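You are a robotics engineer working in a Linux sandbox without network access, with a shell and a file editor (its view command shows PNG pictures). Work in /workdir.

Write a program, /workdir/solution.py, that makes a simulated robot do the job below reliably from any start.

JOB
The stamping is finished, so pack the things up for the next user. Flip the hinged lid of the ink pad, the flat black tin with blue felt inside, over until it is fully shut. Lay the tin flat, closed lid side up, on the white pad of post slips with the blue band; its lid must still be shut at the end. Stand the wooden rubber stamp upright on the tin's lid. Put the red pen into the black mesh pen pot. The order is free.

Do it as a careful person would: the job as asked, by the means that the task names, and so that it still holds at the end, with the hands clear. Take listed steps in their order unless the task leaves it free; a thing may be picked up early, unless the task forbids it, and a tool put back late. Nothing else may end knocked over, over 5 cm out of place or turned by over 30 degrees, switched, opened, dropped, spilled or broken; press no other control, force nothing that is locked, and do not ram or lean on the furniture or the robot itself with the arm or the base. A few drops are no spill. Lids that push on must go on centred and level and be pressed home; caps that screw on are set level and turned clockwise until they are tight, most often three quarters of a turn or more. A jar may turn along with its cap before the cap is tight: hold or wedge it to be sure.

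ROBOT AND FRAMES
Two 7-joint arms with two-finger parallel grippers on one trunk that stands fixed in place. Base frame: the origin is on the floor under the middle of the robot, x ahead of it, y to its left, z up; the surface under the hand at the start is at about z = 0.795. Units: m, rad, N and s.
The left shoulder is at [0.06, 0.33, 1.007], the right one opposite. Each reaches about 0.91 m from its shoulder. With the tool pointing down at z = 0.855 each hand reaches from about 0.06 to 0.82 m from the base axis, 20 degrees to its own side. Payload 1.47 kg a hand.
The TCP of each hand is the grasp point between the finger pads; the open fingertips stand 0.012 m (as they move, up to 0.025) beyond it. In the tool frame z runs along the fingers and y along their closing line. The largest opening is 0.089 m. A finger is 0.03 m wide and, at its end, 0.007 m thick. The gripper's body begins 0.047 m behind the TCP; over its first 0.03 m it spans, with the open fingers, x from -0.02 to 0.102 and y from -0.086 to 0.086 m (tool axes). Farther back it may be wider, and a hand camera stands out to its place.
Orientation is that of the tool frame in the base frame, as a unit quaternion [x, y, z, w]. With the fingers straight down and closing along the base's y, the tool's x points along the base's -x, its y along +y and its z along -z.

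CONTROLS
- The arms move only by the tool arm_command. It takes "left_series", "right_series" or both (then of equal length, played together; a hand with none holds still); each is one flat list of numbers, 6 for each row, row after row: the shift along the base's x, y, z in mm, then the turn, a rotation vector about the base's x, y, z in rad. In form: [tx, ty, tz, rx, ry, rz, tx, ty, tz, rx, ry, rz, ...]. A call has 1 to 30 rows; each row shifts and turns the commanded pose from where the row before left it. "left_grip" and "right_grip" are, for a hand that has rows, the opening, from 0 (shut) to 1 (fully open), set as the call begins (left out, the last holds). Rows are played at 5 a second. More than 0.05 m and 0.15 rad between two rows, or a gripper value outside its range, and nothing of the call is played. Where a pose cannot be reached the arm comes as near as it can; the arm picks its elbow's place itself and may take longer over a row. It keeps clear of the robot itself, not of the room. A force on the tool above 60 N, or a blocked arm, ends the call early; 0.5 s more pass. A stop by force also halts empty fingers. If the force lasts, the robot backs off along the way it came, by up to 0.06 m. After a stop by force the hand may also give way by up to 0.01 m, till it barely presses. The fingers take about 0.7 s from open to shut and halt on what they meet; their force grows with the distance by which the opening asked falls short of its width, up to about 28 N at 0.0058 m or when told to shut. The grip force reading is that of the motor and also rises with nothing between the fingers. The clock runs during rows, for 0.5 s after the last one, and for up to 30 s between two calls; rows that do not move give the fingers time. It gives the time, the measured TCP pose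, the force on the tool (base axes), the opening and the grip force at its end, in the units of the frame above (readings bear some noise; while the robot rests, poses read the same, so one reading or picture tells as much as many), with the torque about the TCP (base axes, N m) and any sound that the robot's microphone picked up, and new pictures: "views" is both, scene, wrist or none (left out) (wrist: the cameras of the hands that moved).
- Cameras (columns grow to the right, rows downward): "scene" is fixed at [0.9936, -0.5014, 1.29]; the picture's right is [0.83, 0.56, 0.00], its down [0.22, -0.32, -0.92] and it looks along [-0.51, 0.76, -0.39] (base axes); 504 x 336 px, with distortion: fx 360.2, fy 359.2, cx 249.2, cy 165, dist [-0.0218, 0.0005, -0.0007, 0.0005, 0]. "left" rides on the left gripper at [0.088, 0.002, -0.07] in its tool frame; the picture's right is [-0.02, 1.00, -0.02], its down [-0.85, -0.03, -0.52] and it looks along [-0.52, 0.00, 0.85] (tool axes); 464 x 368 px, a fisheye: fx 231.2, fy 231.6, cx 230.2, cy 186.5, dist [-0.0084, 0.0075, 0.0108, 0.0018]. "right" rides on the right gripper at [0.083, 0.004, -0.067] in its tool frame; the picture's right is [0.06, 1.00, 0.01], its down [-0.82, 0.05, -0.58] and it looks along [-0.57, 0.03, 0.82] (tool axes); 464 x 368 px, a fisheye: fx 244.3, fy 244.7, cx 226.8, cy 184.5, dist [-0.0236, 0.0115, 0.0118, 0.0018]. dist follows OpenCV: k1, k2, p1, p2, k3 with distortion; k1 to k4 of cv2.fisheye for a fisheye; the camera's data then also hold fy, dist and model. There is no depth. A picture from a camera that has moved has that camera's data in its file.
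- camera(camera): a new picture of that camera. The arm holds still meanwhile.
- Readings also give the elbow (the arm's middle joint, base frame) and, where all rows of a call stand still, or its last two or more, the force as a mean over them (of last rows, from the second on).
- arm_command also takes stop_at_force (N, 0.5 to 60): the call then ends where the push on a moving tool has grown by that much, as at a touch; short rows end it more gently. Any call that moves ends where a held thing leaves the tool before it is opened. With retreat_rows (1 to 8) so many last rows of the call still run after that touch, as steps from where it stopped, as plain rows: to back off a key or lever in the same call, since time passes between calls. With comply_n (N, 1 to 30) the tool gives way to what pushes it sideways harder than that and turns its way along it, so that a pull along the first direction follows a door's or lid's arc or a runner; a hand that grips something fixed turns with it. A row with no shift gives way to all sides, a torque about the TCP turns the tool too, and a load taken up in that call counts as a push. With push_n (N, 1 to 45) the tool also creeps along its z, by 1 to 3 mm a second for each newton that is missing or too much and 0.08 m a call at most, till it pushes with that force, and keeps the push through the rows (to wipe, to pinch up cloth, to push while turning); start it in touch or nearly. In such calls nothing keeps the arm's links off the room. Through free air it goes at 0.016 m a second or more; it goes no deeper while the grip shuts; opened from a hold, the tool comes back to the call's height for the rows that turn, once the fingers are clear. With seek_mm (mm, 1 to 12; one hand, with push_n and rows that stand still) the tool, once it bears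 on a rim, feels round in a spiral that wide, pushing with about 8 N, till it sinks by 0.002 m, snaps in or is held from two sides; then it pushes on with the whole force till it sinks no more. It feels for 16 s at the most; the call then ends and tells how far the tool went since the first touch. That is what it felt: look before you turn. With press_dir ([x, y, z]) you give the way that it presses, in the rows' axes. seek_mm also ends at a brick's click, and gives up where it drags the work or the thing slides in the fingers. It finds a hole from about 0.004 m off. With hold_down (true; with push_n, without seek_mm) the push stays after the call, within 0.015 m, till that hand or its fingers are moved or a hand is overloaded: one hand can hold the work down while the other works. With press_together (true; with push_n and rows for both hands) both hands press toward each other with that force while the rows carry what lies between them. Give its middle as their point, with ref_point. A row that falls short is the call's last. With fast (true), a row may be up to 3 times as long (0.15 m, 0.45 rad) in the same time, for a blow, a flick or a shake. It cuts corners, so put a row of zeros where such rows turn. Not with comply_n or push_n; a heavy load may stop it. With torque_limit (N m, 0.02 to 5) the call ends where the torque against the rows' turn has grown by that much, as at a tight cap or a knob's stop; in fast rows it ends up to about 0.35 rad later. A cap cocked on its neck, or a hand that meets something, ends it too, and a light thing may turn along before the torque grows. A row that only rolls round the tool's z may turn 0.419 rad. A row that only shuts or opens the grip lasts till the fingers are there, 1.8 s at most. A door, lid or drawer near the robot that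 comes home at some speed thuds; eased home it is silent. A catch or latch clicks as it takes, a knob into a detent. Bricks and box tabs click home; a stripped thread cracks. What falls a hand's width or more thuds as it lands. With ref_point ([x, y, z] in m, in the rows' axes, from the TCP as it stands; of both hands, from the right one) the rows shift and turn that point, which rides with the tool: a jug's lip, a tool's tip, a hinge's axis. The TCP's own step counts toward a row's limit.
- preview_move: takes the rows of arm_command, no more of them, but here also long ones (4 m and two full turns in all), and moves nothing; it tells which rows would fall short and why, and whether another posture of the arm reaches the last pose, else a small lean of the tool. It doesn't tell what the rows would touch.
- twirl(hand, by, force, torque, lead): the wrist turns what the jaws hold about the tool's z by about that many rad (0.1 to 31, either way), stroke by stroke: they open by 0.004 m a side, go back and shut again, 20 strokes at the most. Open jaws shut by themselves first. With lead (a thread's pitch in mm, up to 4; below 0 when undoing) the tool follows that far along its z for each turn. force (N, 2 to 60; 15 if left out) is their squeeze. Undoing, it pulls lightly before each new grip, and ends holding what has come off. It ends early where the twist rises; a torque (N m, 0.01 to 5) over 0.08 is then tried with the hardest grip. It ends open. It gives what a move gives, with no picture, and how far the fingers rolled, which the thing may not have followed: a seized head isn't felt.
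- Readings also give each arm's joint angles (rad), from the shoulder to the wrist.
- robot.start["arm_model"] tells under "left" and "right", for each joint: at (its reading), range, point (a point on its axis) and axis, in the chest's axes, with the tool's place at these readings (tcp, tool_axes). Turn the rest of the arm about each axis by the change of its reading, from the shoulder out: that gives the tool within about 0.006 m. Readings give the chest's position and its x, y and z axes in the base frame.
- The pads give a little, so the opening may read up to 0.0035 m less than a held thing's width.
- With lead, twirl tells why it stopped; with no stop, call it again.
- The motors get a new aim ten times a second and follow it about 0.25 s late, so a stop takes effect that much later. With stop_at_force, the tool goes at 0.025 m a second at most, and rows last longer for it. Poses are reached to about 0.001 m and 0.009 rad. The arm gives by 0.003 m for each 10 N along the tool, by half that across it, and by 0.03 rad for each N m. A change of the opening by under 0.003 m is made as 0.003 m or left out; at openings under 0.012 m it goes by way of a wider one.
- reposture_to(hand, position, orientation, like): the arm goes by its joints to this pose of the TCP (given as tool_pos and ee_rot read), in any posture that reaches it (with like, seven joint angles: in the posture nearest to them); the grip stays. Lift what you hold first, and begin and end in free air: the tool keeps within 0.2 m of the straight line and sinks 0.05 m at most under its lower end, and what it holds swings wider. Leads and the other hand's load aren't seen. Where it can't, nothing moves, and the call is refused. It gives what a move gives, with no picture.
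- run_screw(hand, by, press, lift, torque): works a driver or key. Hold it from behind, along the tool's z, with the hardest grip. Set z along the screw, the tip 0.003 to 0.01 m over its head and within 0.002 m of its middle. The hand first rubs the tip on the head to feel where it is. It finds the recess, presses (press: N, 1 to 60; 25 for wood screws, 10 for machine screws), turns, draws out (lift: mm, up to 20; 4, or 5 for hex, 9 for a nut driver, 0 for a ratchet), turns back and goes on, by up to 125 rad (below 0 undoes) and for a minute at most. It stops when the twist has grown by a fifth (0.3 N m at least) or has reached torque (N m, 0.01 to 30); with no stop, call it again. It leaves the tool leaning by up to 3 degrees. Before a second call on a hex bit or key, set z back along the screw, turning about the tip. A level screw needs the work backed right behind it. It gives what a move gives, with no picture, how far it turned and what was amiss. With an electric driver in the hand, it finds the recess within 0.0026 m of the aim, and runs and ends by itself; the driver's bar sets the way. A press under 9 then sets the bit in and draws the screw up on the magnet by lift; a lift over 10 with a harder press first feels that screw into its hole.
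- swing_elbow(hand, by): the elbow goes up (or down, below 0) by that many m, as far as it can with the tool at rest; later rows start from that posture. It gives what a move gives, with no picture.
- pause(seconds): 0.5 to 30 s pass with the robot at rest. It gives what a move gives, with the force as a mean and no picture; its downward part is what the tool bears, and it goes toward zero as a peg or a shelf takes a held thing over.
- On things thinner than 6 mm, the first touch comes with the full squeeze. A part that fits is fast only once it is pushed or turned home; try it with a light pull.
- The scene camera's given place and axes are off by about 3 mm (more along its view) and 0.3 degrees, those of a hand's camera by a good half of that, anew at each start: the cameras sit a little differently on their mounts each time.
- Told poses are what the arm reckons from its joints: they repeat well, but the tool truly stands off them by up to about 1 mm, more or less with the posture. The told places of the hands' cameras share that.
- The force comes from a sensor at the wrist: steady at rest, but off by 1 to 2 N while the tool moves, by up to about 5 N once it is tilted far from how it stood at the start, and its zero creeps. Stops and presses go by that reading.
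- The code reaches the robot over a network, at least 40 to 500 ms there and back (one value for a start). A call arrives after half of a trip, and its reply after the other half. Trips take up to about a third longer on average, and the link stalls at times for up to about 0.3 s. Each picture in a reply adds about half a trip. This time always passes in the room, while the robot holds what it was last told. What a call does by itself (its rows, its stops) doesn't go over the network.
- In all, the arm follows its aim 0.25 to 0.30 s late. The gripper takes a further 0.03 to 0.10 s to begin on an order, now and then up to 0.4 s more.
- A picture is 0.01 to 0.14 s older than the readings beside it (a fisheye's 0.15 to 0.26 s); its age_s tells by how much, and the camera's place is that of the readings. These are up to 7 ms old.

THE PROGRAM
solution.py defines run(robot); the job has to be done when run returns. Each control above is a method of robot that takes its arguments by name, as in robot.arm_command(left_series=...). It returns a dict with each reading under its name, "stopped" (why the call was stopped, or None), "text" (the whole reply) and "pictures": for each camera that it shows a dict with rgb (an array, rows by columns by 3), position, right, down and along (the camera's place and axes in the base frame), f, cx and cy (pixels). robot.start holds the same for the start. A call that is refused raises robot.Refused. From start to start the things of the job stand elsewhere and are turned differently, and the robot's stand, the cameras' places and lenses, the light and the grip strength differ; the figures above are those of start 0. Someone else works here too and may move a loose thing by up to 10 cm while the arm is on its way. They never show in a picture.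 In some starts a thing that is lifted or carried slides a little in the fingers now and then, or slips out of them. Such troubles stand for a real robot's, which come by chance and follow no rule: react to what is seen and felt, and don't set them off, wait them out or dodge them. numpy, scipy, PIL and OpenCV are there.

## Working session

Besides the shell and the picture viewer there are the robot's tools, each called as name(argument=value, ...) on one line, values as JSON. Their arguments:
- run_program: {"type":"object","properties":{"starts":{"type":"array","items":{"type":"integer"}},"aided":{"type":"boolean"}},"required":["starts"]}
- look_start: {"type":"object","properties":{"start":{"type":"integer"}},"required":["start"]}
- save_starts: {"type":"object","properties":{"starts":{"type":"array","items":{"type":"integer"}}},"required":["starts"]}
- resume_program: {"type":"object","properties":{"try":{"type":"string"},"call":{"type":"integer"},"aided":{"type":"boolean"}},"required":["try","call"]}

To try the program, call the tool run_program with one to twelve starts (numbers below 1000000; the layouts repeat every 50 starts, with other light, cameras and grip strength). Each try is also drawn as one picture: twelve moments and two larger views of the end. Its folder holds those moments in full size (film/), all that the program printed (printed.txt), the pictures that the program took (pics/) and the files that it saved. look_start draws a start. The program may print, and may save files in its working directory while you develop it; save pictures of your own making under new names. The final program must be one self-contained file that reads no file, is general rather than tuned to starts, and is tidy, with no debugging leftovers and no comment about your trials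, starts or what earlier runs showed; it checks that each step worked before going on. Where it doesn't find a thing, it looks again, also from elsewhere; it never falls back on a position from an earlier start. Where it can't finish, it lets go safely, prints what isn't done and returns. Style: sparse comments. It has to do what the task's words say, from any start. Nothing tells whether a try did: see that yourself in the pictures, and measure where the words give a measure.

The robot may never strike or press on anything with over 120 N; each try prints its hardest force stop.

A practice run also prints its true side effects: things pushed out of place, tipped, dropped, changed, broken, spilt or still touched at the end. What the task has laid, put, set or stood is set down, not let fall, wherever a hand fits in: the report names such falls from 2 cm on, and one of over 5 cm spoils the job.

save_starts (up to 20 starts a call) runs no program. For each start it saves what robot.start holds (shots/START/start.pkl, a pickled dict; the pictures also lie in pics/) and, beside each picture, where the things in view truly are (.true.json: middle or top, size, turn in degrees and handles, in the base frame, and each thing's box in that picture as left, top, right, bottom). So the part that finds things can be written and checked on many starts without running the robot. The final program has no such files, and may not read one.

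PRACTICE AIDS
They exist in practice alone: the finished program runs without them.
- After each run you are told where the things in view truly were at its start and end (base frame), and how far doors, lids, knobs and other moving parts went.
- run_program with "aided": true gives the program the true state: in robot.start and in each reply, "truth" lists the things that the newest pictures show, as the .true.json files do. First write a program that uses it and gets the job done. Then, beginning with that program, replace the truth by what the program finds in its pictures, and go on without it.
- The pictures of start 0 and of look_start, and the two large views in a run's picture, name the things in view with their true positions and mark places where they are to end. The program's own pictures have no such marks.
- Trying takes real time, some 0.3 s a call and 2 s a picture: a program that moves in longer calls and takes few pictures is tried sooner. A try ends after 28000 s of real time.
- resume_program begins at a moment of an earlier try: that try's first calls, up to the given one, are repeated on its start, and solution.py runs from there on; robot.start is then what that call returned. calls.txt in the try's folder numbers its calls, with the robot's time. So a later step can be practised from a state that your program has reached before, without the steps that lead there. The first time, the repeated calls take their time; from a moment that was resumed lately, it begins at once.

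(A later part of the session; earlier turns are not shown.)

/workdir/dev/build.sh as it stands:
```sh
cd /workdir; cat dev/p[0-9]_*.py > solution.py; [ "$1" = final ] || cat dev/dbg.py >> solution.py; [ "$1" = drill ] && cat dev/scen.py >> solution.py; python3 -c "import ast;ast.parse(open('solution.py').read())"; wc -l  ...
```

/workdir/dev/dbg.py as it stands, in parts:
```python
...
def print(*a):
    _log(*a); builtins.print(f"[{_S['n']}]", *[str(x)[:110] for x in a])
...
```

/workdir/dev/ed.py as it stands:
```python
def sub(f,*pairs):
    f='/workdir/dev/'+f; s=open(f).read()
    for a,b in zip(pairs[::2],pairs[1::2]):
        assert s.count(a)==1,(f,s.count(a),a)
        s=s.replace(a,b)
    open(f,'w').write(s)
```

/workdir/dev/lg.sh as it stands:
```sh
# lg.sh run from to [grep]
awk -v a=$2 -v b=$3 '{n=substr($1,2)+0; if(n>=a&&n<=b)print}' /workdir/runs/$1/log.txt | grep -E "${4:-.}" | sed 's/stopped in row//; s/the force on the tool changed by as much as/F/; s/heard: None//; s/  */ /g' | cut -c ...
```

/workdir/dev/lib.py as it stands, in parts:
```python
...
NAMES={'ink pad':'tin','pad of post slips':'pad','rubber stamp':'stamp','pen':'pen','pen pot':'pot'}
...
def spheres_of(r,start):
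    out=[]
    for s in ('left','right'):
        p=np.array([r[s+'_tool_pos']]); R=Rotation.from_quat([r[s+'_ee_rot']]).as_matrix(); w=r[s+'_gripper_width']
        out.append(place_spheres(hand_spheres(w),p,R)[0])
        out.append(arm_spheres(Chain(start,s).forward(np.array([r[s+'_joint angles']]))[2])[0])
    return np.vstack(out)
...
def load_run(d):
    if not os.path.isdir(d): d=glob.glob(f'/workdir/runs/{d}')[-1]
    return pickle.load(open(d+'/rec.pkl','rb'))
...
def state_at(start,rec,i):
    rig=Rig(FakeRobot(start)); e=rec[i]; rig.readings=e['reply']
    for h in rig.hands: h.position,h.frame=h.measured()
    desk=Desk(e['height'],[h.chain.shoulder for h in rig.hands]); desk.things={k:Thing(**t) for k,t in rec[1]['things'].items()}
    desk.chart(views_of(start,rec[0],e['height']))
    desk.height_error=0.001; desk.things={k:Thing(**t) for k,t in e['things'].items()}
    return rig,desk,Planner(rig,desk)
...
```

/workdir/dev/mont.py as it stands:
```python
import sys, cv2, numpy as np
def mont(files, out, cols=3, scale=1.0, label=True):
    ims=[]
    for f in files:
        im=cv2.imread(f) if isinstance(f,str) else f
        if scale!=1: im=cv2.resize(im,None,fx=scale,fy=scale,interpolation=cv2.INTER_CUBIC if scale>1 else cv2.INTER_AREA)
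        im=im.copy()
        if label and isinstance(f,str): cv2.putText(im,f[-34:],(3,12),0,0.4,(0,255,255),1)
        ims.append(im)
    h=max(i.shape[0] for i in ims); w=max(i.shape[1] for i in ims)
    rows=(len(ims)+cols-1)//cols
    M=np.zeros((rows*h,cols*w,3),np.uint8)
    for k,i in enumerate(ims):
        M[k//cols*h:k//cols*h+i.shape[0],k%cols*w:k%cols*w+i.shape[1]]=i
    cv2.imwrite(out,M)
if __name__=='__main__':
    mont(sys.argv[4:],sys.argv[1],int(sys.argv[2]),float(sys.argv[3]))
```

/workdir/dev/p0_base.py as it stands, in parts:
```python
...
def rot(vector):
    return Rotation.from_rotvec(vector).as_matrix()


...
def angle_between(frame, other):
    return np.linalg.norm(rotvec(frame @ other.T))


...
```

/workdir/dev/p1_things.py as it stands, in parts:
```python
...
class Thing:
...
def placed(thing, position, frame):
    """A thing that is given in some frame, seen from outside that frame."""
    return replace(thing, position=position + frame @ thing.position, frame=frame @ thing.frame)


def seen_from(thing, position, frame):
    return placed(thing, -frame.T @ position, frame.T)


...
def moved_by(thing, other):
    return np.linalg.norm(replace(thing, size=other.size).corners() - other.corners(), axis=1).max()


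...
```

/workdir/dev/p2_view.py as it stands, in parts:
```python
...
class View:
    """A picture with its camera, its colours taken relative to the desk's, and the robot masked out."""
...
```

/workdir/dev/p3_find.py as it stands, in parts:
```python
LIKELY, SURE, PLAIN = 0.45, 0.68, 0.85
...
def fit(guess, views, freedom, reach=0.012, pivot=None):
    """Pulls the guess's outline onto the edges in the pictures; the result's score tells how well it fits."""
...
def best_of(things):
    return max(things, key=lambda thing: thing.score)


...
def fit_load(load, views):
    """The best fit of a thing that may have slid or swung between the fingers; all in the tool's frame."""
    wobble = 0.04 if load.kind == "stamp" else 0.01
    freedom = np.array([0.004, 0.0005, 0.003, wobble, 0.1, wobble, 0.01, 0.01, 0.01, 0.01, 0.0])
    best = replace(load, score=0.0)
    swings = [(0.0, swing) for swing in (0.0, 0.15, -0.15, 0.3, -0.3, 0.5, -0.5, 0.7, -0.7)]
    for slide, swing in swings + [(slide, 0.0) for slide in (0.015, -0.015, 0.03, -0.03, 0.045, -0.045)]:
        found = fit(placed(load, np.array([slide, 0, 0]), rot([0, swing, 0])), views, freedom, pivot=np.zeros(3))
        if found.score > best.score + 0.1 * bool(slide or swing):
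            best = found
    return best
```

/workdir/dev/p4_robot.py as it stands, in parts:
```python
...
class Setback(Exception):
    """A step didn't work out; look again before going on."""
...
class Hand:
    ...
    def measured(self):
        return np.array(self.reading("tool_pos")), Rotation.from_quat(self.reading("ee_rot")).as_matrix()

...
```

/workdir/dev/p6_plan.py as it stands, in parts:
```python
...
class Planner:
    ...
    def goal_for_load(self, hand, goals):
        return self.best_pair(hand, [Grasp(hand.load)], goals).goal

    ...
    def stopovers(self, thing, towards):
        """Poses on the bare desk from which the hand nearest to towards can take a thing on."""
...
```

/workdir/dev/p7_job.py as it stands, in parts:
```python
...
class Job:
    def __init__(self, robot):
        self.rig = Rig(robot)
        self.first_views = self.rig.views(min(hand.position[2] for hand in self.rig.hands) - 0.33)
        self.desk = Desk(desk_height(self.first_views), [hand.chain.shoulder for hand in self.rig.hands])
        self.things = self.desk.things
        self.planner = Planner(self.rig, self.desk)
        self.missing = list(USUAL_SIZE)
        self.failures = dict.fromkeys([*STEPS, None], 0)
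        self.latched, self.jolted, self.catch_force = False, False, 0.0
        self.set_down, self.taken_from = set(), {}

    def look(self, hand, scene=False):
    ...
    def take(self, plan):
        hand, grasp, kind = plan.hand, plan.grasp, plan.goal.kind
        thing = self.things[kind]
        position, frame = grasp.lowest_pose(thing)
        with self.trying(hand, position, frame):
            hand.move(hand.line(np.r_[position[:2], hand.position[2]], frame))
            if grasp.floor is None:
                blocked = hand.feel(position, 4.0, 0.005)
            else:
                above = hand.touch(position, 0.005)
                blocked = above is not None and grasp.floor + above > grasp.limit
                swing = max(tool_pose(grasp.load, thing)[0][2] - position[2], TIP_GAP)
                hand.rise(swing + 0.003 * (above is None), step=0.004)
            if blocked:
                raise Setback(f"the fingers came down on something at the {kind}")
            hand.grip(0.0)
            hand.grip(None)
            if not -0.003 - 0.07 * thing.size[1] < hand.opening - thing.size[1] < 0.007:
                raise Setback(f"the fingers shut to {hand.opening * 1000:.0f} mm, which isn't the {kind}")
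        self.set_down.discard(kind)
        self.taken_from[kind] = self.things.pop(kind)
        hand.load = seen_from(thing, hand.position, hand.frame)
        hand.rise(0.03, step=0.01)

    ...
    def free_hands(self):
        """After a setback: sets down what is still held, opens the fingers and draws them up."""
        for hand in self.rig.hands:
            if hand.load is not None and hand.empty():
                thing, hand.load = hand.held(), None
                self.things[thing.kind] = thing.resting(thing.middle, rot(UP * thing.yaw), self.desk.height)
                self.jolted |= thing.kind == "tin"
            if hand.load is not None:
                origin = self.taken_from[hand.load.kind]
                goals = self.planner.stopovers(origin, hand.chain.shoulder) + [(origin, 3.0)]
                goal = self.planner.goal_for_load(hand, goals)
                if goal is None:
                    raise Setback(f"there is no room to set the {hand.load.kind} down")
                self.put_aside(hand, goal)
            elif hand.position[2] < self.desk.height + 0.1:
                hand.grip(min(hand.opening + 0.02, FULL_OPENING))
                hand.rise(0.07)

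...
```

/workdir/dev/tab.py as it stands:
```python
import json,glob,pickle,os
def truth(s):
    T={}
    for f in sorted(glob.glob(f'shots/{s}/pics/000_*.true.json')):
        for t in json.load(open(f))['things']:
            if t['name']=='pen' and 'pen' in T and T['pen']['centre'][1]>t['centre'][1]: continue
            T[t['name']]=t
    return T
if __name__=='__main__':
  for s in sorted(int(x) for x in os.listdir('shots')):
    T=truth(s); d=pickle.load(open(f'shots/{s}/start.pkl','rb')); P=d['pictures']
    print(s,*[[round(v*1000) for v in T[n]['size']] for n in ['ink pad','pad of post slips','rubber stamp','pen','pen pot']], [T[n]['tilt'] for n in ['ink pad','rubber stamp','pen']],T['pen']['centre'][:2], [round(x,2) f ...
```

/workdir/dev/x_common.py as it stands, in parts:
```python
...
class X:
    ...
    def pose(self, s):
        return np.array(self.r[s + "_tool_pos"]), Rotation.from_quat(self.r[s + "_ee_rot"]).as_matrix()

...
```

```bash
cd /workdir; W=150 sh dev/lg.sh 015_start122 48 71 'plan|touch|load|find pot|stop' | cut -c1-150; python3 - <<'E'
exec(open('dev/lib.py').read())
start,rec=load_run('015_start122'); i=[j for j,e in enumerate(rec) if e['n']==65][0]
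rig,desk,pl=state_at(start,rec,i); e=rec[i]; side=list(e['loads'])[0]; h=[h for h in rig.hands if h.side==side][0]; h.load=Thing(**e['loads'][side])
V=[View(p,spheres_of(e['reply'],start),desk.height) for p in e['reply']['pictures'].values()]
l=fit_load(h.load,[v.seen_from(*h.measured()) for v in V]); print(h.load.middle,h.load.frame[:,0],l.middle,l.frame[:,0],l.score, [ (t['centre'],t['tilt']) for t in e['reply']['truth'] if t['name']=='pen'])
E
python3 dev/pic.py 015_start122:65:wrist 015_start122:65:scene
```

```text
[50 119.6] find pot sc 0.85 at [ 0.884 -0.268 0.86 ] yaw 6 tilt 0 size [ 85.9 85.9 105.1] ERR [-2. -2. 0.] yaw -48 tilt 0 0.1s
[50 119.6] plan pen right final=True cost 1.54 (grasp 0.20) pitch -0.15->1.22 roll -1.42->-0.08 to [ 0.888 -0.268 0.882] 0.7s
[58 137.9] stop: 6 (right hand): F [[0.6183, -0.2897, 0.8341]]
[59 139.2] stop: 3 (right hand): F [[0.618, -0.2898, 0.834]]
[59 139.2] touch right 0.2 q [-0.066, 0.473, 0.101, 1.805, 0.127, 0.901, 1.304]
[65 150.7] load True pen sc 0.77 at [ 0.935 -0.268 1.035] yaw 0 tilt 126 size [143. 10.1 10.4] ERR [39. -1. 25.] yaw 1 tilt 79 0.0129
[65 150.7] find pot sc 0.81 at [ 0.882 -0.264 0.86 ] yaw 7 tilt 0 size [ 85.9 85.9 105.1] ERR [-4. 2. 0.] yaw -47 tilt 0 0.1s
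[67 160.2] stop: 5 (right hand): F [[0.8839, -0.2684, 0.9378]]
[68 161.7] stop: 4 (right hand): F [[0.8838, -0.2684, 0.9378]]
[68 161.7] touch right 42.4 q [0.361, 1.011, -0.522, 1.381, -0.223, -0.424, 0.637]
[-0.046   0.0004  0.0299] [-0.989  -0.0032  0.148 ] [-0.0081  0.0003  0.0557] [-0.5653 -0.0056  0.8249] 0.7701376102438886 [([0.896, -0.267, 1.01], 79)]
```

View /workdir/view/a.png

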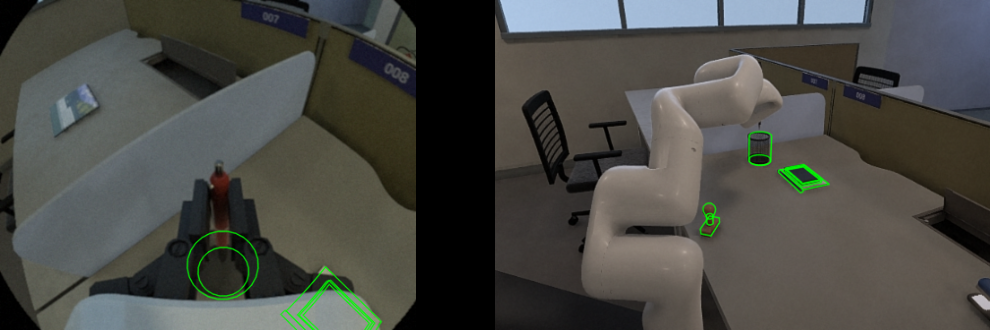

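```bash
cd /workdir; cat > dev/t12.py <<'E'
exec(open('/workdir/dev/lib.py').read())
from multiprocessing import Pool
cv2.setNumThreads(1)
def one(d):
    start,rec=load_run(d); out=[]
    for e in rec:
        if not e['loads'] or 'carry' not in e['stack']: continue
        r=e['reply']; s,l=list(e['loads'].items())[0]; l=Thing(**l); pose=np.array(r[s+'_tool_pos']),Rotation.from_quat(r[s+'_ee_rot']).as_matrix()
        T=[t for t in r['truth'] if NAMES.get(t['name'])==l.kind and np.linalg.norm(t['centre']-pose[0])<0.15]
        if not T: continue
        V=[View(p,spheres_of(r,start),e['height']).seen_from(*pose) for p in r['pictures'].values()]
        f=fit_load(l,V); c=(T[0]['centre']-pose[0])@pose[1]
        out.append((l.kind,d[5:],e['n'],round(np.linalg.norm(l.middle-c)*1000),round(np.linalg.norm(f.middle-c)*1000),round(f.score,2),round(moved_by(f,l)*1000),round(np.degrees(angle_between(f.frame,l.frame))),T[0]['tilt']))
    return out
with Pool(2) as p: R=sum(p.map(one,sorted(sum([glob.glob('runs/'+a) for a in sys.argv[1:]],[]))),[])
for k in ('tin','pen','stamp'):
    A=[r for r in R if r[0]==k]; acc=[r for r in A if r[5]>=SURE and r[6]>=4]
    print(k,len(A),'err before p50/p90/max',np.percentile([r[3] for r in A],[50,90,100]),'accepted',len(acc),'(before,after)',[(r[3],r[4]) for r in acc], 'tilts',sorted(r[8] for r in A)[-5:])
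    for r in A:
        if r[3]>9 or (r in acc and r[7]>8): print('  ',*r[1:])
E
python3 dev/t12.py '009*' '01*'
```

```text
tin 79 err before p50/p90/max [ 2.  5. 11.] accepted 8 (before,after) [(1, 5), (5, 3), (11, 7), (5, 2), (7, 5), (11, 4), (5, 2), (1, 4)] tilts [2, 2, 3, 3, 6]
   010_start30 42 11 7 0.94 7 2 2
   014_start103 46 11 4 0.93 12 5 6
pen 80 err before p50/p90/max [3. 4. 7.] accepted 11 (before,after) [(4, 6), (3, 2), (6, 4), (4, 3), (0, 1), (3, 3), (4, 3), (2, 3), (3, 5), (1, 4), (3, 45)] tilts [100, 101, 101, 102, 102]
   015_start122 65 3 45 0.77 102 47 79
stamp 74 err before p50/p90/max [3. 5. 8.] accepted 15 (before,after) [(1, 4), (2, 4), (2, 1), (3, 4), (3, 1), (5, 4), (3, 3), (8, 5), (2, 3), (7, 7), (3, 1), (6, 7), (3, 2), (4, 5), (5, 2)] tilts [4, 4, 4, 4, 4]
```

```bash
cd /workdir/dev; python3 - <<'E'
from ed import sub
s=open('p3_find.py').read(); a=s.index('    best = replace(load, score=0.0)')
open('p3_find.py','w').write(s[:a]+'''    slid = fit(load, views, freedom, pivot=np.zeros(3))
    if load.kind != "stamp" or slid.score >= LIKELY:
        return slid
    swung = best_of(fit(placed(load, np.zeros(3), rot([0, swing, 0])), views, freedom, pivot=np.zeros(3))
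                    for swing in (0.25, -0.25, 0.5, -0.5, 0.75, -0.75))
    return swung if swung.score >= PLAIN else slid
''')
sub('p7_job.py','''        self.set_down, self.taken_from = set(), {}
''','''        self.set_down, self.as_taken = set(), None
''','''        self.taken_from[kind] = self.things.pop(kind)
        hand.load = seen_from(thing, hand.position, hand.frame)
''','''        hand.load = seen_from(self.things.pop(kind), hand.position, hand.frame)
        self.as_taken = thing, hand.load
''','''                origin = self.taken_from[hand.load.kind]
                goals = self.planner.stopovers(origin, hand.chain.shoulder) + [(origin, 3.0)]
                goal = self.planner.goal_for_load(hand, goals)
                if goal is None:
                    raise Setback(f"there is no room to set the {hand.load.kind} down")
''','''                goal = self.planner.goal_for_load(hand, self.planner.stopovers(self.as_taken[0], hand.chain.shoulder))
                if goal is None:
                    goal, hand.load = self.as_taken
''')
E
sh build.sh; cd ..; python3 dev/t12.py '015*' | cut -c1-150
```

```text
1855 solution.py
tin 14 err before p50/p90/max [2.  3.7 5. ] accepted 1 (before,after) [(1, 4)] tilts [0, 0, 0, 1, 1]
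pen 20 err before p50/p90/max [2.5 3.1 4. ] accepted 1 (before,after) [(1, 4)] tilts [79, 79, 79, 79, 79]
stamp 12 err before p50/p90/max [3. 5. 6.] accepted 1 (before,after) [(5, 2)] tilts [1, 2, 2, 2, 2]
```

run_program(starts=[122,124,125,126,127,128,129,130,131,132,133,134], aided=true)

```text
start 122: the program ran to its end; ended at 373 s after 158 calls; force stops 0; side effects: none; picture: runs/016_start122/film.png
truly, at the start (base frame, m): ink pad lid middle [0.356, -0.523, 0.856], turned to 80.0 degrees (shut 0.0, open 179.0); ink pad middle [0.33, -0.554, 0.815], turned -40.0 degrees; pad of post slips middle [0.778, -0.45, 0.812], turned 39.0 degrees; rubber stamp middle [0.409, -0.251, 0.849], turned 179.0 degrees; pen middle [0.608, -0.243, 0.813], turned 102.0 degrees; pen pot middle [0.886, -0.266, 0.86], turned 54.0 degrees
truly, at the end (base frame, m): ink pad lid middle [0.778, -0.452, 0.832], turned to -0.0 degrees (shut 0.0, open 179.0); ink pad middle [0.778, -0.452, 0.825], turned 39.0 degrees; pad of post slips middle [0.778, -0.45, 0.813], turned 39.0 degrees; rubber stamp middle [0.78, -0.451, 0.875], turned -127.0 degrees; pen middle [0.892, -0.266, 0.874], turned -177.0 degrees; pen pot middle [0.886, -0.266, 0.86], turned 54.0 degrees
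truly, parts that move: ink pad lid turns from 0 (shut) to 179 (open) degrees: 80 at the start, -0 to 80 on the way, -0 at the end; stapler arm turns from 0 (shut) to 9 (open) degrees: -0 at the start, -0 to -0 on the way, -0 at the end
[40] Setback: the tin slipped out of the fingers.
[121] Setback: the stamp slipped out of the fingers.

start 124: the program ran to its end; ended at 266 s after 122 calls; force stops 0; side effects: none; picture: runs/016_start124/film.png
truly, at the start (base frame, m): ink pad lid middle [0.699, -0.123, 0.768], turned to 72.3 degrees (shut 0.0, open 179.0); ink pad middle [0.702, -0.093, 0.731], turned 174.0 degrees; pad of post slips middle [0.413, 0.027, 0.729], turned 179.0 degrees; rubber stamp middle [0.477, 0.161, 0.762], turned -122.0 degrees; pen middle [0.357, 0.284, 0.729], turned -110.0 degrees; pen pot middle [0.669, 0.065, 0.772], turned 148.0 degrees
truly, at the end (base frame, m): ink pad lid middle [0.414, 0.031, 0.747], turned to -0.0 degrees (shut 0.0, open 179.0); ink pad middle [0.414, 0.031, 0.74], turned 178.0 degrees; pad of post slips middle [0.413, 0.027, 0.729], turned 179.0 degrees; rubber stamp middle [0.412, 0.031, 0.786], turned 178.0 degrees; pen middle [0.675, 0.063, 0.785], turned 144.0 degrees; pen pot middle [0.669, 0.065, 0.772], turned 148.0 degrees; stapler arm middle [0.787, -0.483, 0.767], turned to -0.0 degrees (shut 0.0, open 9.0)
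truly, parts that move: ink pad lid turns from 0 (shut) to 179 (open) degrees: 72.3 at the start, -0 to 72.3 on the way, -0 at the end; stapler arm turns from 0 (shut) to 9 (open) degrees: -0 at the start, -0 to -0 on the way, -0 at the end; cable flap turns from 0 (shut) to 105 (open) degrees: 74.8 at the start, 74.8 to 74.8 on the way, 74.8 at the end
[70] Setback: the pen slipped out of the fingers.

start 125: the program ran to its end; ended at 341 s after 133 calls; force stops 0; side effects: none; picture: runs/016_start125/film.png
truly, at the start (base frame, m): ink pad lid middle [0.481, -0.301, 0.819], turned to 92.8 degrees (shut 0.0, open 179.0); ink pad middle [0.508, -0.34, 0.781], turned 35.0 degrees; pad of post slips middle [0.732, -0.099, 0.778], turned 122.0 degrees; rubber stamp middle [0.503, -0.224, 0.814], turned -99.0 degrees; pen middle [0.77, 0.19, 0.779], turned 157.0 degrees; pen pot middle [0.635, 0.409, 0.826], turned -108.0 degrees
truly, at the end (base frame, m): ink pad lid middle [0.734, -0.096, 0.797], turned to -0.0 degrees (shut 0.0, open 179.0); ink pad middle [0.734, -0.096, 0.79], turned -57.0 degrees; pad of post slips middle [0.732, -0.099, 0.778], turned 122.0 degrees; rubber stamp middle [0.735, -0.095, 0.84], turned 122.0 degrees; pen middle [0.634, 0.416, 0.841], turned 101.0 degrees; pen pot middle [0.635, 0.409, 0.826], turned -108.0 degrees
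truly, parts that move: ink pad lid turns from 0 (shut) to 179 (open) degrees: 92.8 at the start, -0 to 92.8 on the way, -0 at the end; stapler arm turns from 0 (shut) to 9 (open) degrees: -0 at the start, -0 to -0 on the way, -0 at the end; cable flap turns from 0 (shut) to 105 (open) degrees: 86.8 at the start, 86.8 to 86.8 on the way, 86.8 at the end
[39] Setback: the tin slipped out of the fingers.
[40] Setback: the tin slipped out of the fingers.

start 126: the program ran to its end; ended at 268 s after 119 calls; force stops 0; side effects: none; picture: runs/016_start126/film.png
truly, at the start (base frame, m): ink pad lid middle [0.436, -0.614, 0.844], turned to 80.0 degrees (shut 0.0, open 179.0); ink pad middle [0.415, -0.648, 0.804], turned -31.0 degrees; pad of post slips middle [0.632, -0.434, 0.801], turned 145.0 degrees; rubber stamp middle [0.362, -0.277, 0.838], turned 166.0 degrees; pen middle [0.677, 0.027, 0.802], turned 145.0 degrees; pen pot middle [0.861, -0.493, 0.852], turned 72.0 degrees
truly, at the end (base frame, m): ink pad lid middle [0.633, -0.436, 0.821], turned to -0.0 degrees (shut 0.0, open 179.0); ink pad middle [0.633, -0.436, 0.814], turned -35.0 degrees; pad of post slips middle [0.632, -0.434, 0.801], turned 145.0 degrees; rubber stamp middle [0.635, -0.432, 0.864], turned 146.0 degrees; pen middle [0.879, -0.497, 0.874], turned 162.0 degrees; pen pot middle [0.861, -0.493, 0.852], turned 72.0 degrees
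truly, parts that move: ink pad lid turns from 0 (shut) to 179 (open) degrees: 80 at the start, -0 to 80 on the way, -0 at the end; cable flap turns from 0 (shut) to 105 (open) degrees: 70.6 at the start, 70.6 to 70.6 on the way, 70.6 at the end; stapler arm turns from 0 (shut) to 9 (open) degrees: -0 at the start, -0 to -0 on the way, -0 at the end

start 127: the program ran to its end; ended at 226 s after 104 calls; force stops 0; side effects: none; picture: runs/016_start127/film.png
truly, at the start (base frame, m): ink pad lid middle [0.537, -0.431, 0.829], turned to 91.9 degrees (shut 0.0, open 179.0); ink pad middle [0.584, -0.428, 0.79], turned 94.0 degrees; pad of post slips middle [0.783, 0.063, 0.787], turned -8.0 degrees; rubber stamp middle [0.487, -0.094, 0.823], turned 36.0 degrees; pen middle [0.419, 0.359, 0.787], turned -161.0 degrees; pen pot middle [0.71, 0.478, 0.832], turned -71.0 degrees
truly, at the end (base frame, m): ink pad lid middle [0.783, 0.061, 0.806], turned to -0.0 degrees (shut 0.0, open 179.0); ink pad middle [0.783, 0.061, 0.799], turned -173.0 degrees; pad of post slips middle [0.783, 0.063, 0.787], turned -8.0 degrees; rubber stamp middle [0.78, 0.066, 0.849], turned -8.0 degrees; pen middle [0.715, 0.481, 0.845], turned -162.0 degrees; pen pot middle [0.71, 0.479, 0.832], turned -71.0 degrees
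truly, parts that move: ink pad lid turns from 0 (shut) to 179 (open) degrees: 91.9 at the start, -0 to 91.9 on the way, -0 at the end; stapler arm turns from 0 (shut) to 9 (open) degrees: -0 at the start, -0 to -0 on the way, -0 at the end; cable flap turns from 0 (shut) to 105 (open) degrees: 71.5 at the start, 71.5 to 71.5 on the way, 71.5 at the end

start 128: the program ran to its end; ended at 242 s after 100 calls; force stops 0; side effects: none; picture: runs/016_start128/film.png
truly, at the start (base frame, m): ink pad lid middle [0.662, -0.236, 0.778], turned to 88.8 degrees (shut 0.0, open 179.0); ink pad middle [0.671, -0.277, 0.742], turned 12.0 degrees; pad of post slips middle [0.498, 0.12, 0.739], turned 51.0 degrees; rubber stamp middle [0.299, 0.288, 0.773], turned -97.0 degrees; pen middle [0.669, 0.321, 0.74], turned -173.0 degrees; pen pot middle [0.743, 0.395, 0.786], turned 112.0 degrees
truly, at the end (base frame, m): ink pad lid middle [0.501, 0.122, 0.757], turned to -0.0 degrees (shut 0.0, open 179.0); ink pad middle [0.501, 0.122, 0.75], turned 51.0 degrees; pad of post slips middle [0.498, 0.12, 0.739], turned 51.0 degrees; rubber stamp middle [0.499, 0.119, 0.796], turned -129.0 degrees; pen middle [0.745, 0.402, 0.8], turned 80.0 degrees; pen pot middle [0.743, 0.396, 0.786], turned 112.0 degrees; stapler arm middle [0.743, -0.391, 0.775], turned to -0.0 degrees (shut 0.0, open 9.0); stapler middle [0.742, -0.391, 0.751], turned -26.0 degrees
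truly, parts that move: ink pad lid turns from 0 (shut) to 179 (open) degrees: 88.8 at the start, -0 to 88.8 on the way, -0 at the end; stapler arm turns from 0 (shut) to 9 (open) degrees: -0 at the start, -0 to -0 on the way, -0 at the end; cable flap turns from 0 (shut) to 105 (open) degrees: 69.8 at the start, 69.8 to 69.8 on the way, 69.8 at the end

start 129: the program ran to its end; ended at 234 s after 99 calls; force stops 1, the hardest at 75 N; side effects: none; picture: runs/016_start129/film.png
truly, at the start (base frame, m): ink pad lid middle [0.592, -0.349, 0.731], turned to 87.2 degrees (shut 0.0, open 179.0); ink pad middle [0.588, -0.388, 0.696], turned -5.0 degrees; pad of post slips middle [0.683, 0.072, 0.693], turned 28.0 degrees; rubber stamp middle [0.523, -0.045, 0.725], turned 28.0 degrees; pen middle [0.664, 0.241, 0.694], turned 101.0 degrees; pen pot middle [0.48, 0.137, 0.737], turned -160.0 degrees; pen middle [0.637, -0.618, 0.694], turned -5.0 degrees
truly, at the end (base frame, m): ink pad lid middle [0.684, 0.073, 0.71], turned to -0.0 degrees (shut 0.0, open 179.0); ink pad middle [0.684, 0.073, 0.704], turned 28.0 degrees; pad of post slips middle [0.683, 0.072, 0.693], turned 28.0 degrees; rubber stamp middle [0.682, 0.071, 0.748], turned 28.0 degrees; pen middle [0.498, 0.136, 0.757], turned 172.0 degrees; pen pot middle [0.48, 0.137, 0.737], turned -160.0 degrees; stapler arm middle [0.822, -0.42, 0.728], turned to -0.0 degrees (shut 0.0, open 9.0)
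truly, parts that move: ink pad lid turns from 0 (shut) to 179 (open) degrees: 87.2 at the start, -0 to 87.2 on the way, -0 at the end; stapler arm turns from 0 (shut) to 9 (open) degrees: -0 at the start, -0 to -0 on the way, -0 at the end; cable flap turns from 0 (shut) to 105 (open) degrees: 81.2 at the start, 81.2 to 81.2 on the way, 81.2 at the end

start 130: the program ran to its end; ended at 232 s after 100 calls; force stops 0; side effects: none; picture: runs/016_start130/film.png
truly, at the start (base frame, m): ink pad lid middle [0.494, -0.191, 0.757], turned to 72.6 degrees (shut 0.0, open 179.0); ink pad middle [0.518, -0.172, 0.721], turned 128.0 degrees; pad of post slips middle [0.542, -0.018, 0.719], turned -99.0 degrees; rubber stamp middle [0.47, 0.118, 0.752], turned -159.0 degrees; pen middle [0.485, 0.194, 0.719], turned -28.0 degrees; pen pot middle [0.686, 0.048, 0.761], turned -89.0 degrees; stapler arm middle [0.662, -0.532, 0.754], turned to -0.0 degrees (shut 0.0, open 9.0)
truly, at the end (base frame, m): ink pad lid middle [0.542, -0.014, 0.737], turned to -0.0 degrees (shut 0.0, open 179.0); ink pad middle [0.542, -0.014, 0.73], turned -99.0 degrees; pad of post slips middle [0.542, -0.018, 0.719], turned -99.0 degrees; rubber stamp middle [0.542, -0.012, 0.775], turned -99.0 degrees; pen middle [0.69, 0.051, 0.773], turned -148.0 degrees; pen pot middle [0.686, 0.048, 0.761], turned -89.0 degrees; stapler arm middle [0.662, -0.532, 0.754], turned to -0.0 degrees (shut 0.0, open 9.0); stapler middle [0.662, -0.53, 0.73], turned -94.0 degrees
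truly, parts that move: ink pad lid turns from 0 (shut) to 179 (open) degrees: 72.6 at the start, -0 to 72.6 on the way, -0 at the end; stapler arm turns from 0 (shut) to 9 (open) degrees: -0 at the start, -0 to -0 on the way, -0 at the end; cable flap turns from 0 (shut) to 105 (open) degrees: 78 at the start, 78 to 78 on the way, 78 at the end

start 131: the program ran to its end; ended at 239 s after 95 calls; force stops 0; side effects: none; picture: runs/016_start131/film.png
truly, at the start (base frame, m): ink pad lid middle [0.442, -0.454, 0.769], turned to 73.6 degrees (shut 0.0, open 179.0); ink pad middle [0.416, -0.436, 0.732], turned -125.0 degrees; pad of post slips middle [0.559, -0.023, 0.73], turned -119.0 degrees; rubber stamp middle [0.412, -0.033, 0.763], turned 17.0 degrees; pen middle [0.433, 0.213, 0.73], turned -13.0 degrees; pen pot middle [0.669, 0.334, 0.774], turned -92.0 degrees
truly, at the end (base frame, m): ink pad lid middle [0.562, -0.016, 0.748], turned to -0.0 degrees (shut 0.0, open 179.0); ink pad middle [0.562, -0.016, 0.741], turned -119.0 degrees; pad of post slips middle [0.559, -0.023, 0.73], turned -119.0 degrees; rubber stamp middle [0.562, -0.016, 0.787], turned 60.0 degrees; pen middle [0.665, 0.351, 0.794], turned -75.0 degrees; pen pot middle [0.669, 0.334, 0.774], turned -92.0 degrees; stapler arm middle [0.737, -0.529, 0.764], turned to -0.0 degrees (shut 0.0, open 9.0)
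truly, parts that move: ink pad lid turns from 0 (shut) to 179 (open) degrees: 73.6 at the start, -0 to 73.6 on the way, -0 at the end; stapler arm turns from 0 (shut) to 9 (open) degrees: -0 at the start, -0 to -0 on the way, -0 at the end

start 132: the program ran to its end; ended at 265 s after 107 calls; force stops 0; side effects: none; picture: runs/016_start132/film.png
truly, at the start (base frame, m): ink pad lid middle [0.629, -0.199, 0.763], turned to 68.5 degrees (shut 0.0, open 179.0); ink pad middle [0.605, -0.214, 0.728], turned -57.0 degrees; pad of post slips middle [0.737, -0.156, 0.725], turned 76.0 degrees; rubber stamp middle [0.461, -0.189, 0.758], turned 58.0 degrees; pen middle [0.606, 0.144, 0.726], turned -11.0 degrees; pen pot middle [0.637, 0.251, 0.77], turned 61.0 degrees
truly, at the end (base frame, m): ink pad lid middle [0.735, -0.155, 0.743], turned to -0.0 degrees (shut 0.0, open 179.0); ink pad middle [0.735, -0.155, 0.736], turned 76.0 degrees; pad of post slips middle [0.737, -0.156, 0.725], turned 76.0 degrees; rubber stamp middle [0.736, -0.157, 0.781], turned 76.0 degrees; pen middle [0.64, 0.256, 0.783], turned -132.0 degrees; pen pot middle [0.637, 0.252, 0.77], turned 61.0 degrees
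truly, parts that move: ink pad lid turns from 0 (shut) to 179 (open) degrees: 68.5 at the start, -0 to 68.5 on the way, -0 at the end; stapler arm turns from 0 (shut) to 9 (open) degrees: -0 at the start, -0 to -0 on the way, -0 at the end; cable flap turns from 0 (shut) to 105 (open) degrees: 77.4 at the start, 77.4 to 77.4 on the way, 77.4 at the end

start 133: the program ran to its end; ended at 378 s after 154 calls; force stops 0; side effects: none; picture: runs/016_start133/film.png
truly, at the start (base frame, m): ink pad lid middle [0.642, -0.046, 0.811], turned to 86.9 degrees (shut 0.0, open 179.0); ink pad middle [0.656, -0.086, 0.772], turned 19.0 degrees; pad of post slips middle [0.823, 0.169, 0.769], turned 94.0 degrees; rubber stamp middle [0.606, 0.269, 0.805], turned 165.0 degrees; pen middle [0.487, 0.077, 0.77], turned 146.0 degrees; pen pot middle [0.772, 0.419, 0.815], turned 160.0 degrees
truly, at the end (base frame, m): ink pad lid middle [0.829, 0.17, 0.788], turned to -0.0 degrees (shut 0.0, open 179.0); ink pad middle [0.829, 0.17, 0.781], turned 3.0 degrees; pad of post slips middle [0.823, 0.169, 0.769], turned 94.0 degrees; rubber stamp middle [0.826, 0.172, 0.83], turned 169.0 degrees; pen middle [0.777, 0.422, 0.828], turned -172.0 degrees; pen pot middle [0.772, 0.419, 0.815], turned 160.0 degrees; pen middle [0.567, -0.744, 0.77], turned -12.0 degrees
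truly, parts that move: ink pad lid turns from 0 (shut) to 179 (open) degrees: 86.9 at the start, -0 to 86.9 on the way, -0 at the end; stapler arm turns from 0 (shut) to 9 (open) degrees: -0 at the start, -0 to -0 on the way, -0 at the end
[42] Setback: the tin slipped out of the fingers.
[43] Setback: the tin slipped out of the fingers.
[62] Setback: the tin slipped out of the fingers.
[63] Setback: the tin slipped out of the fingers.

start 134: the program ran to its end; ended at 229 s after 99 calls; force stops 0; side effects: none; picture: runs/016_start134/film.png
truly, at the start (base frame, m): ink pad lid middle [0.771, -0.428, 0.758], turned to 85.9 degrees (shut 0.0, open 179.0); ink pad middle [0.74, -0.404, 0.721], turned -128.0 degrees; pad of post slips middle [0.759, -0.134, 0.719], turned 179.0 degrees; rubber stamp middle [0.487, 0.023, 0.752], turned -117.0 degrees; pen middle [0.563, 0.147, 0.719], turned -81.0 degrees; pen pot middle [0.849, 0.045, 0.759], turned 41.0 degrees
truly, at the end (base frame, m): ink pad lid middle [0.762, -0.132, 0.737], turned to -0.0 degrees (shut 0.0, open 179.0); ink pad middle [0.762, -0.132, 0.73], turned 178.0 degrees; pad of post slips middle [0.759, -0.134, 0.719], turned 179.0 degrees; rubber stamp middle [0.76, -0.131, 0.776], turned 179.0 degrees; pen middle [0.854, 0.043, 0.771], turned 164.0 degrees; pen pot middle [0.849, 0.045, 0.759], turned 41.0 degrees
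truly, parts that move: ink pad lid turns from 0 (shut) to 179 (open) degrees: 85.9 at the start, -0 to 85.9 on the way, -0 at the end; stapler arm turns from 0 (shut) to 9 (open) degrees: -0 at the start, -0 to -0 on the way, -0 at the end; cable flap turns from 0 (shut) to 105 (open) degrees: 99.6 at the start, 99.6 to 99.6 on the way, 99.6 at the end
```

```bash
cd /workdir && ls dev runs | head -80 && sh dev/lg.sh 016_start129 0 99 'limit|stop' | head -40
```

```text
dev:
build.sh
dbg.py
ed.py
lg.sh
lib.py
lint.py
mont.py
p0_base.py
p1_things.py
p2_view.py
p3_find.py
p4_robot.py
p5_desk.py
p6_plan.py
p7_job.py
pic.py
scen.py
t1.py
t10.py
t11.py
t12.py
t2.py
t3.py
t4.py
t5.py
t6.py
t7.py
t8.py
t9.py
tab.py
x1.py
x2.py
x3.py
x_common.py

runs:
003_start0
004_start0
004_start1
005_start17
006_start1
007_start0
007_start2
007_start3
007_start4
007_start5
007_start7
008_start10
008_start11
008_start12
008_start13
008_start2
008_start3
008_start5
008_start6
008_start8
008_start9
009_start10
009_start14
009_start15
009_start16
009_start17
009_start18
009_start19
009_start20
009_start21
009_start6
010_start22
010_start23
010_start24
010_start25
010_start26
010_start27
010_start28
010_start29
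010_start30
010_start31
011_start32
011_start33
[7 31.8] stop: 16 (right hand): F [[0.7308, -0.1998, 0.7137]]
[8 33.1] stop: 3 (right hand): F [[0.7309, -0.1998, 0.7137]]
[20 55.4] stop: 5 (right hand): F [[0.5863, -0.4051, 0.7314]]
[21 56.6] stop: 3 (right hand): F [[0.5865, -0.4052, 0.7314]]
[22 58.1] stop: 4 (right hand): F [[0.5872, -0.4052, 0.7314]]
[23 60.2] stop: 7 (right hand): F [[0.5872, -0.4049, 0.7312]]
[24 63.3] stop: 12 (right hand): F [[0.5894, -0.4053, 0.7307]]
[25 66.7] stop: 14 (right hand): the force on the tool passed its limit at 7 heard: click [[0.595, -0.4071, 0.7278]]
[37 91.5] stop: 6 (right hand): F [[0.5993, -0.3835, 0.705]]
[38 92.9] stop: 4 (right hand): F [[0.5991, -0.3834, 0.7049]]
[46 111.1] stop: 16 (right hand): F [[0.6821, 0.0727, 0.7219]]
[47 112.8] stop: 5 (right hand): F [[0.6826, 0.0729, 0.7218]]
[61 145.8] stop: 8 (left hand): F w [[0.6721, 0.1954, 0.7151]]
[62 147.2] stop: 3 (left hand): F w [[0.6722, 0.1954, 0.7151]]
[70 168.1] stop: 11 (left hand): F [[0.4724, 0.1401, 0.8108]]
[71 169.4] stop: 3 (left hand): F w [[0.4725, 0.14, 0.8108]]
[92 219.1] stop: 14 (left hand): F [[0.6858, 0.0733, 0.7786]]
[93 220.7] stop: 4 (left hand): F w [[0.6862, 0.0732, 0.7786]]
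```

```bash
cd /workdir && wc -l dev/p*.py && cat dev/p4_robot.py
```

```text
  124 dev/p0_base.py
  198 dev/p1_things.py
  172 dev/p2_view.py
  277 dev/p3_find.py
  154 dev/p4_robot.py
  140 dev/p5_desk.py
  300 dev/p6_plan.py
  432 dev/p7_job.py
   18 dev/pic.py
 1815 total


FULL_OPENING = 0.089
FINGER_HALF_WIDTH, FINGER_THICKNESS = 0.015, 0.007


class Setback(Exception):
    """A step didn't work out; look again before going on."""


class Slip(Setback):
    """The load has left the fingers."""


class Stuck(Setback):
    """No move is possible with the things lying as they do."""


class Hand:
    def __init__(self, rig, side):
        self.rig, self.side = rig, side
        self.chain = Chain(rig.robot.start, side)
        self.outward = np.sign(self.chain.shoulder[1])
        self.position, self.frame = self.measured()
        self.load = None

    def reading(self, name):
        return self.rig.readings[f"{self.side}_{name}"]

    def measured(self):
        return np.array(self.reading("tool_pos")), Rotation.from_quat(self.reading("ee_rot")).as_matrix()

    @property
    def opening(self):
        return self.reading("gripper_width")

    def empty(self):
        return self.opening < 0.4 * self.load.size[1]

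    def held(self):
        return placed(self.load, self.position, self.frame)

    def spheres(self):
        position, frame = self.measured()
        joints = self.chain.forward(np.array([self.reading("joint angles")]))[2]
        return np.vstack([place_spheres(hand_spheres(self.opening), position[None], frame[None])[0],
                          arm_spheres(joints)[0]])

    def play(self, poses, opening=None, **options):
        """Goes through the poses, one a row; tells why it stopped short, if it did."""
        if opening is not None:
            options[f"{self.side}_grip"] = min(opening / FULL_OPENING, 1.0)
        for first in range(0, len(poses), 30):
            series = []
            aim = self.position, self.frame
            for position, frame in poses[first:first + 30]:
                series += np.r_[(position - aim[0]) * 1000, rotvec(frame @ aim[1].T)].tolist()
                aim = position, frame
            stopped = self.rig.call("arm_command", **{f"{self.side}_series": series}, **options)["stopped"]
            position, frame = self.measured()
            miss = np.linalg.norm(position - aim[0]) + 0.1 * angle_between(frame, aim[1])
            self.position, self.frame = (position, frame) if stopped or miss > 0.01 else aim
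            if self.load is not None and (self.empty() or "left the tool" in str(stopped)):
                raise Slip(f"the {self.load.kind} slipped out of the fingers")
            if stopped or miss > 0.01:
                return stopped or "it fell short"
        return None

    def line(self, position, frame=None, step=0.02):
        frame = self.frame if frame is None else frame
        return subdivided([(self.position, self.frame), (position, frame)], step)

    def move(self, poses, opening=None, **options):
        stopped = self.play(poses, opening, **options)
        if stopped:
            raise Setback(f"the {self.side} hand was held up: {stopped}")

    def rise(self, by, step=0.02):
        position = self.position + UP * by
        if by > 0.03:
            position = self.chain.within_reach([position], self.frame[None])[0]
        self.move(self.line(position, step=step))

    def feel(self, position, force, step):
        """Goes towards position; tells whether it met something on the way."""
        stopped = self.play(self.line(position, step=step), stop_at_force=force)
        if stopped and "force" not in stopped:
            raise Setback(f"the {self.side} hand was held up: {stopped}")
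        return bool(stopped)

    def touch(self, position, margin):
        """Comes down gently to a touch expected at position; gives how much higher it came, or None."""
        if self.position[2] > position[2] + margin + 0.002:
            self.feel(position + UP * margin, 4.0, 0.004)
        for _ in range(4):
            before = self.position[2]
            if not self.feel(position - UP * margin, 3.0, 0.0012):
                return None
            if before - self.position[2] < 0.001:
                break
        return self.position[2] - position[2]

    def press(self, force):
        """Pushes down on what the fingers touch, as far as the arm gives under that force."""
        self.play(self.line(self.position - UP * (0.006 + 0.0009 * force), step=0.0016), stop_at_force=force)

    def grip(self, opening):
        self.play([(self.position, self.frame)], opening)

    def reposture(self, position, frame):
        """Goes to a pose in free air, taking up the elbow-up posture that the plans count on."""
        posture = self.chain.inverse(position[None], frame[None])[0][0]
        self.rig.call("reposture_to", hand=self.side, position=position.tolist(),
                      orientation=Rotation.from_matrix(frame).as_quat().tolist(), like=posture.tolist())
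        self.position, self.frame = self.measured()


class Rig:
    """The robot with its two hands, its latest readings and what it has heard."""

    def __init__(self, robot):
        self.robot, self.readings, self.heard = robot, robot.start, ""
        self.hands = [Hand(self, "right"), Hand(self, "left")]

    def call(self, control, **arguments):
        try:
            self.readings = getattr(self.robot, control)(**arguments)
        except self.robot.Refused as refusal:
            raise Setback(f"{control} was refused: {refusal}") from refusal
        self.heard += str(self.readings.get("heard", ""))
        return self.readings

    def other(self, hand):
        return self.hands[1 - self.hands.index(hand)]

    def views(self, desk):
        spheres = np.vstack([hand.spheres() for hand in self.hands])
        return [View(picture, spheres, desk) for picture in self.readings["pictures"].values()]

    def look(self, hands, desk, scene=False):
        self.call("arm_command", views="both" if scene else "wrist",
                  **{f"{hand.side}_series": [0.0] * 6 for hand in hands})
        return self.views(desk)


def subdivided(poses, step):
    """Rows along the poses that are no longer than step and turn as gently."""
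    rows = []
    for (start, start_frame), (end, end_frame) in zip(poses, poses[1:]):
        turn = rotvec(end_frame @ start_frame.T)
        count = max(np.ceil(np.linalg.norm(end - start) / step), np.ceil(np.linalg.norm(turn) / 0.13), 1)
        rows += [(start + share * (end - start), rot(share * turn) @ start_frame)
                 for share in np.arange(1, count + 1) / count]
    return rows
```

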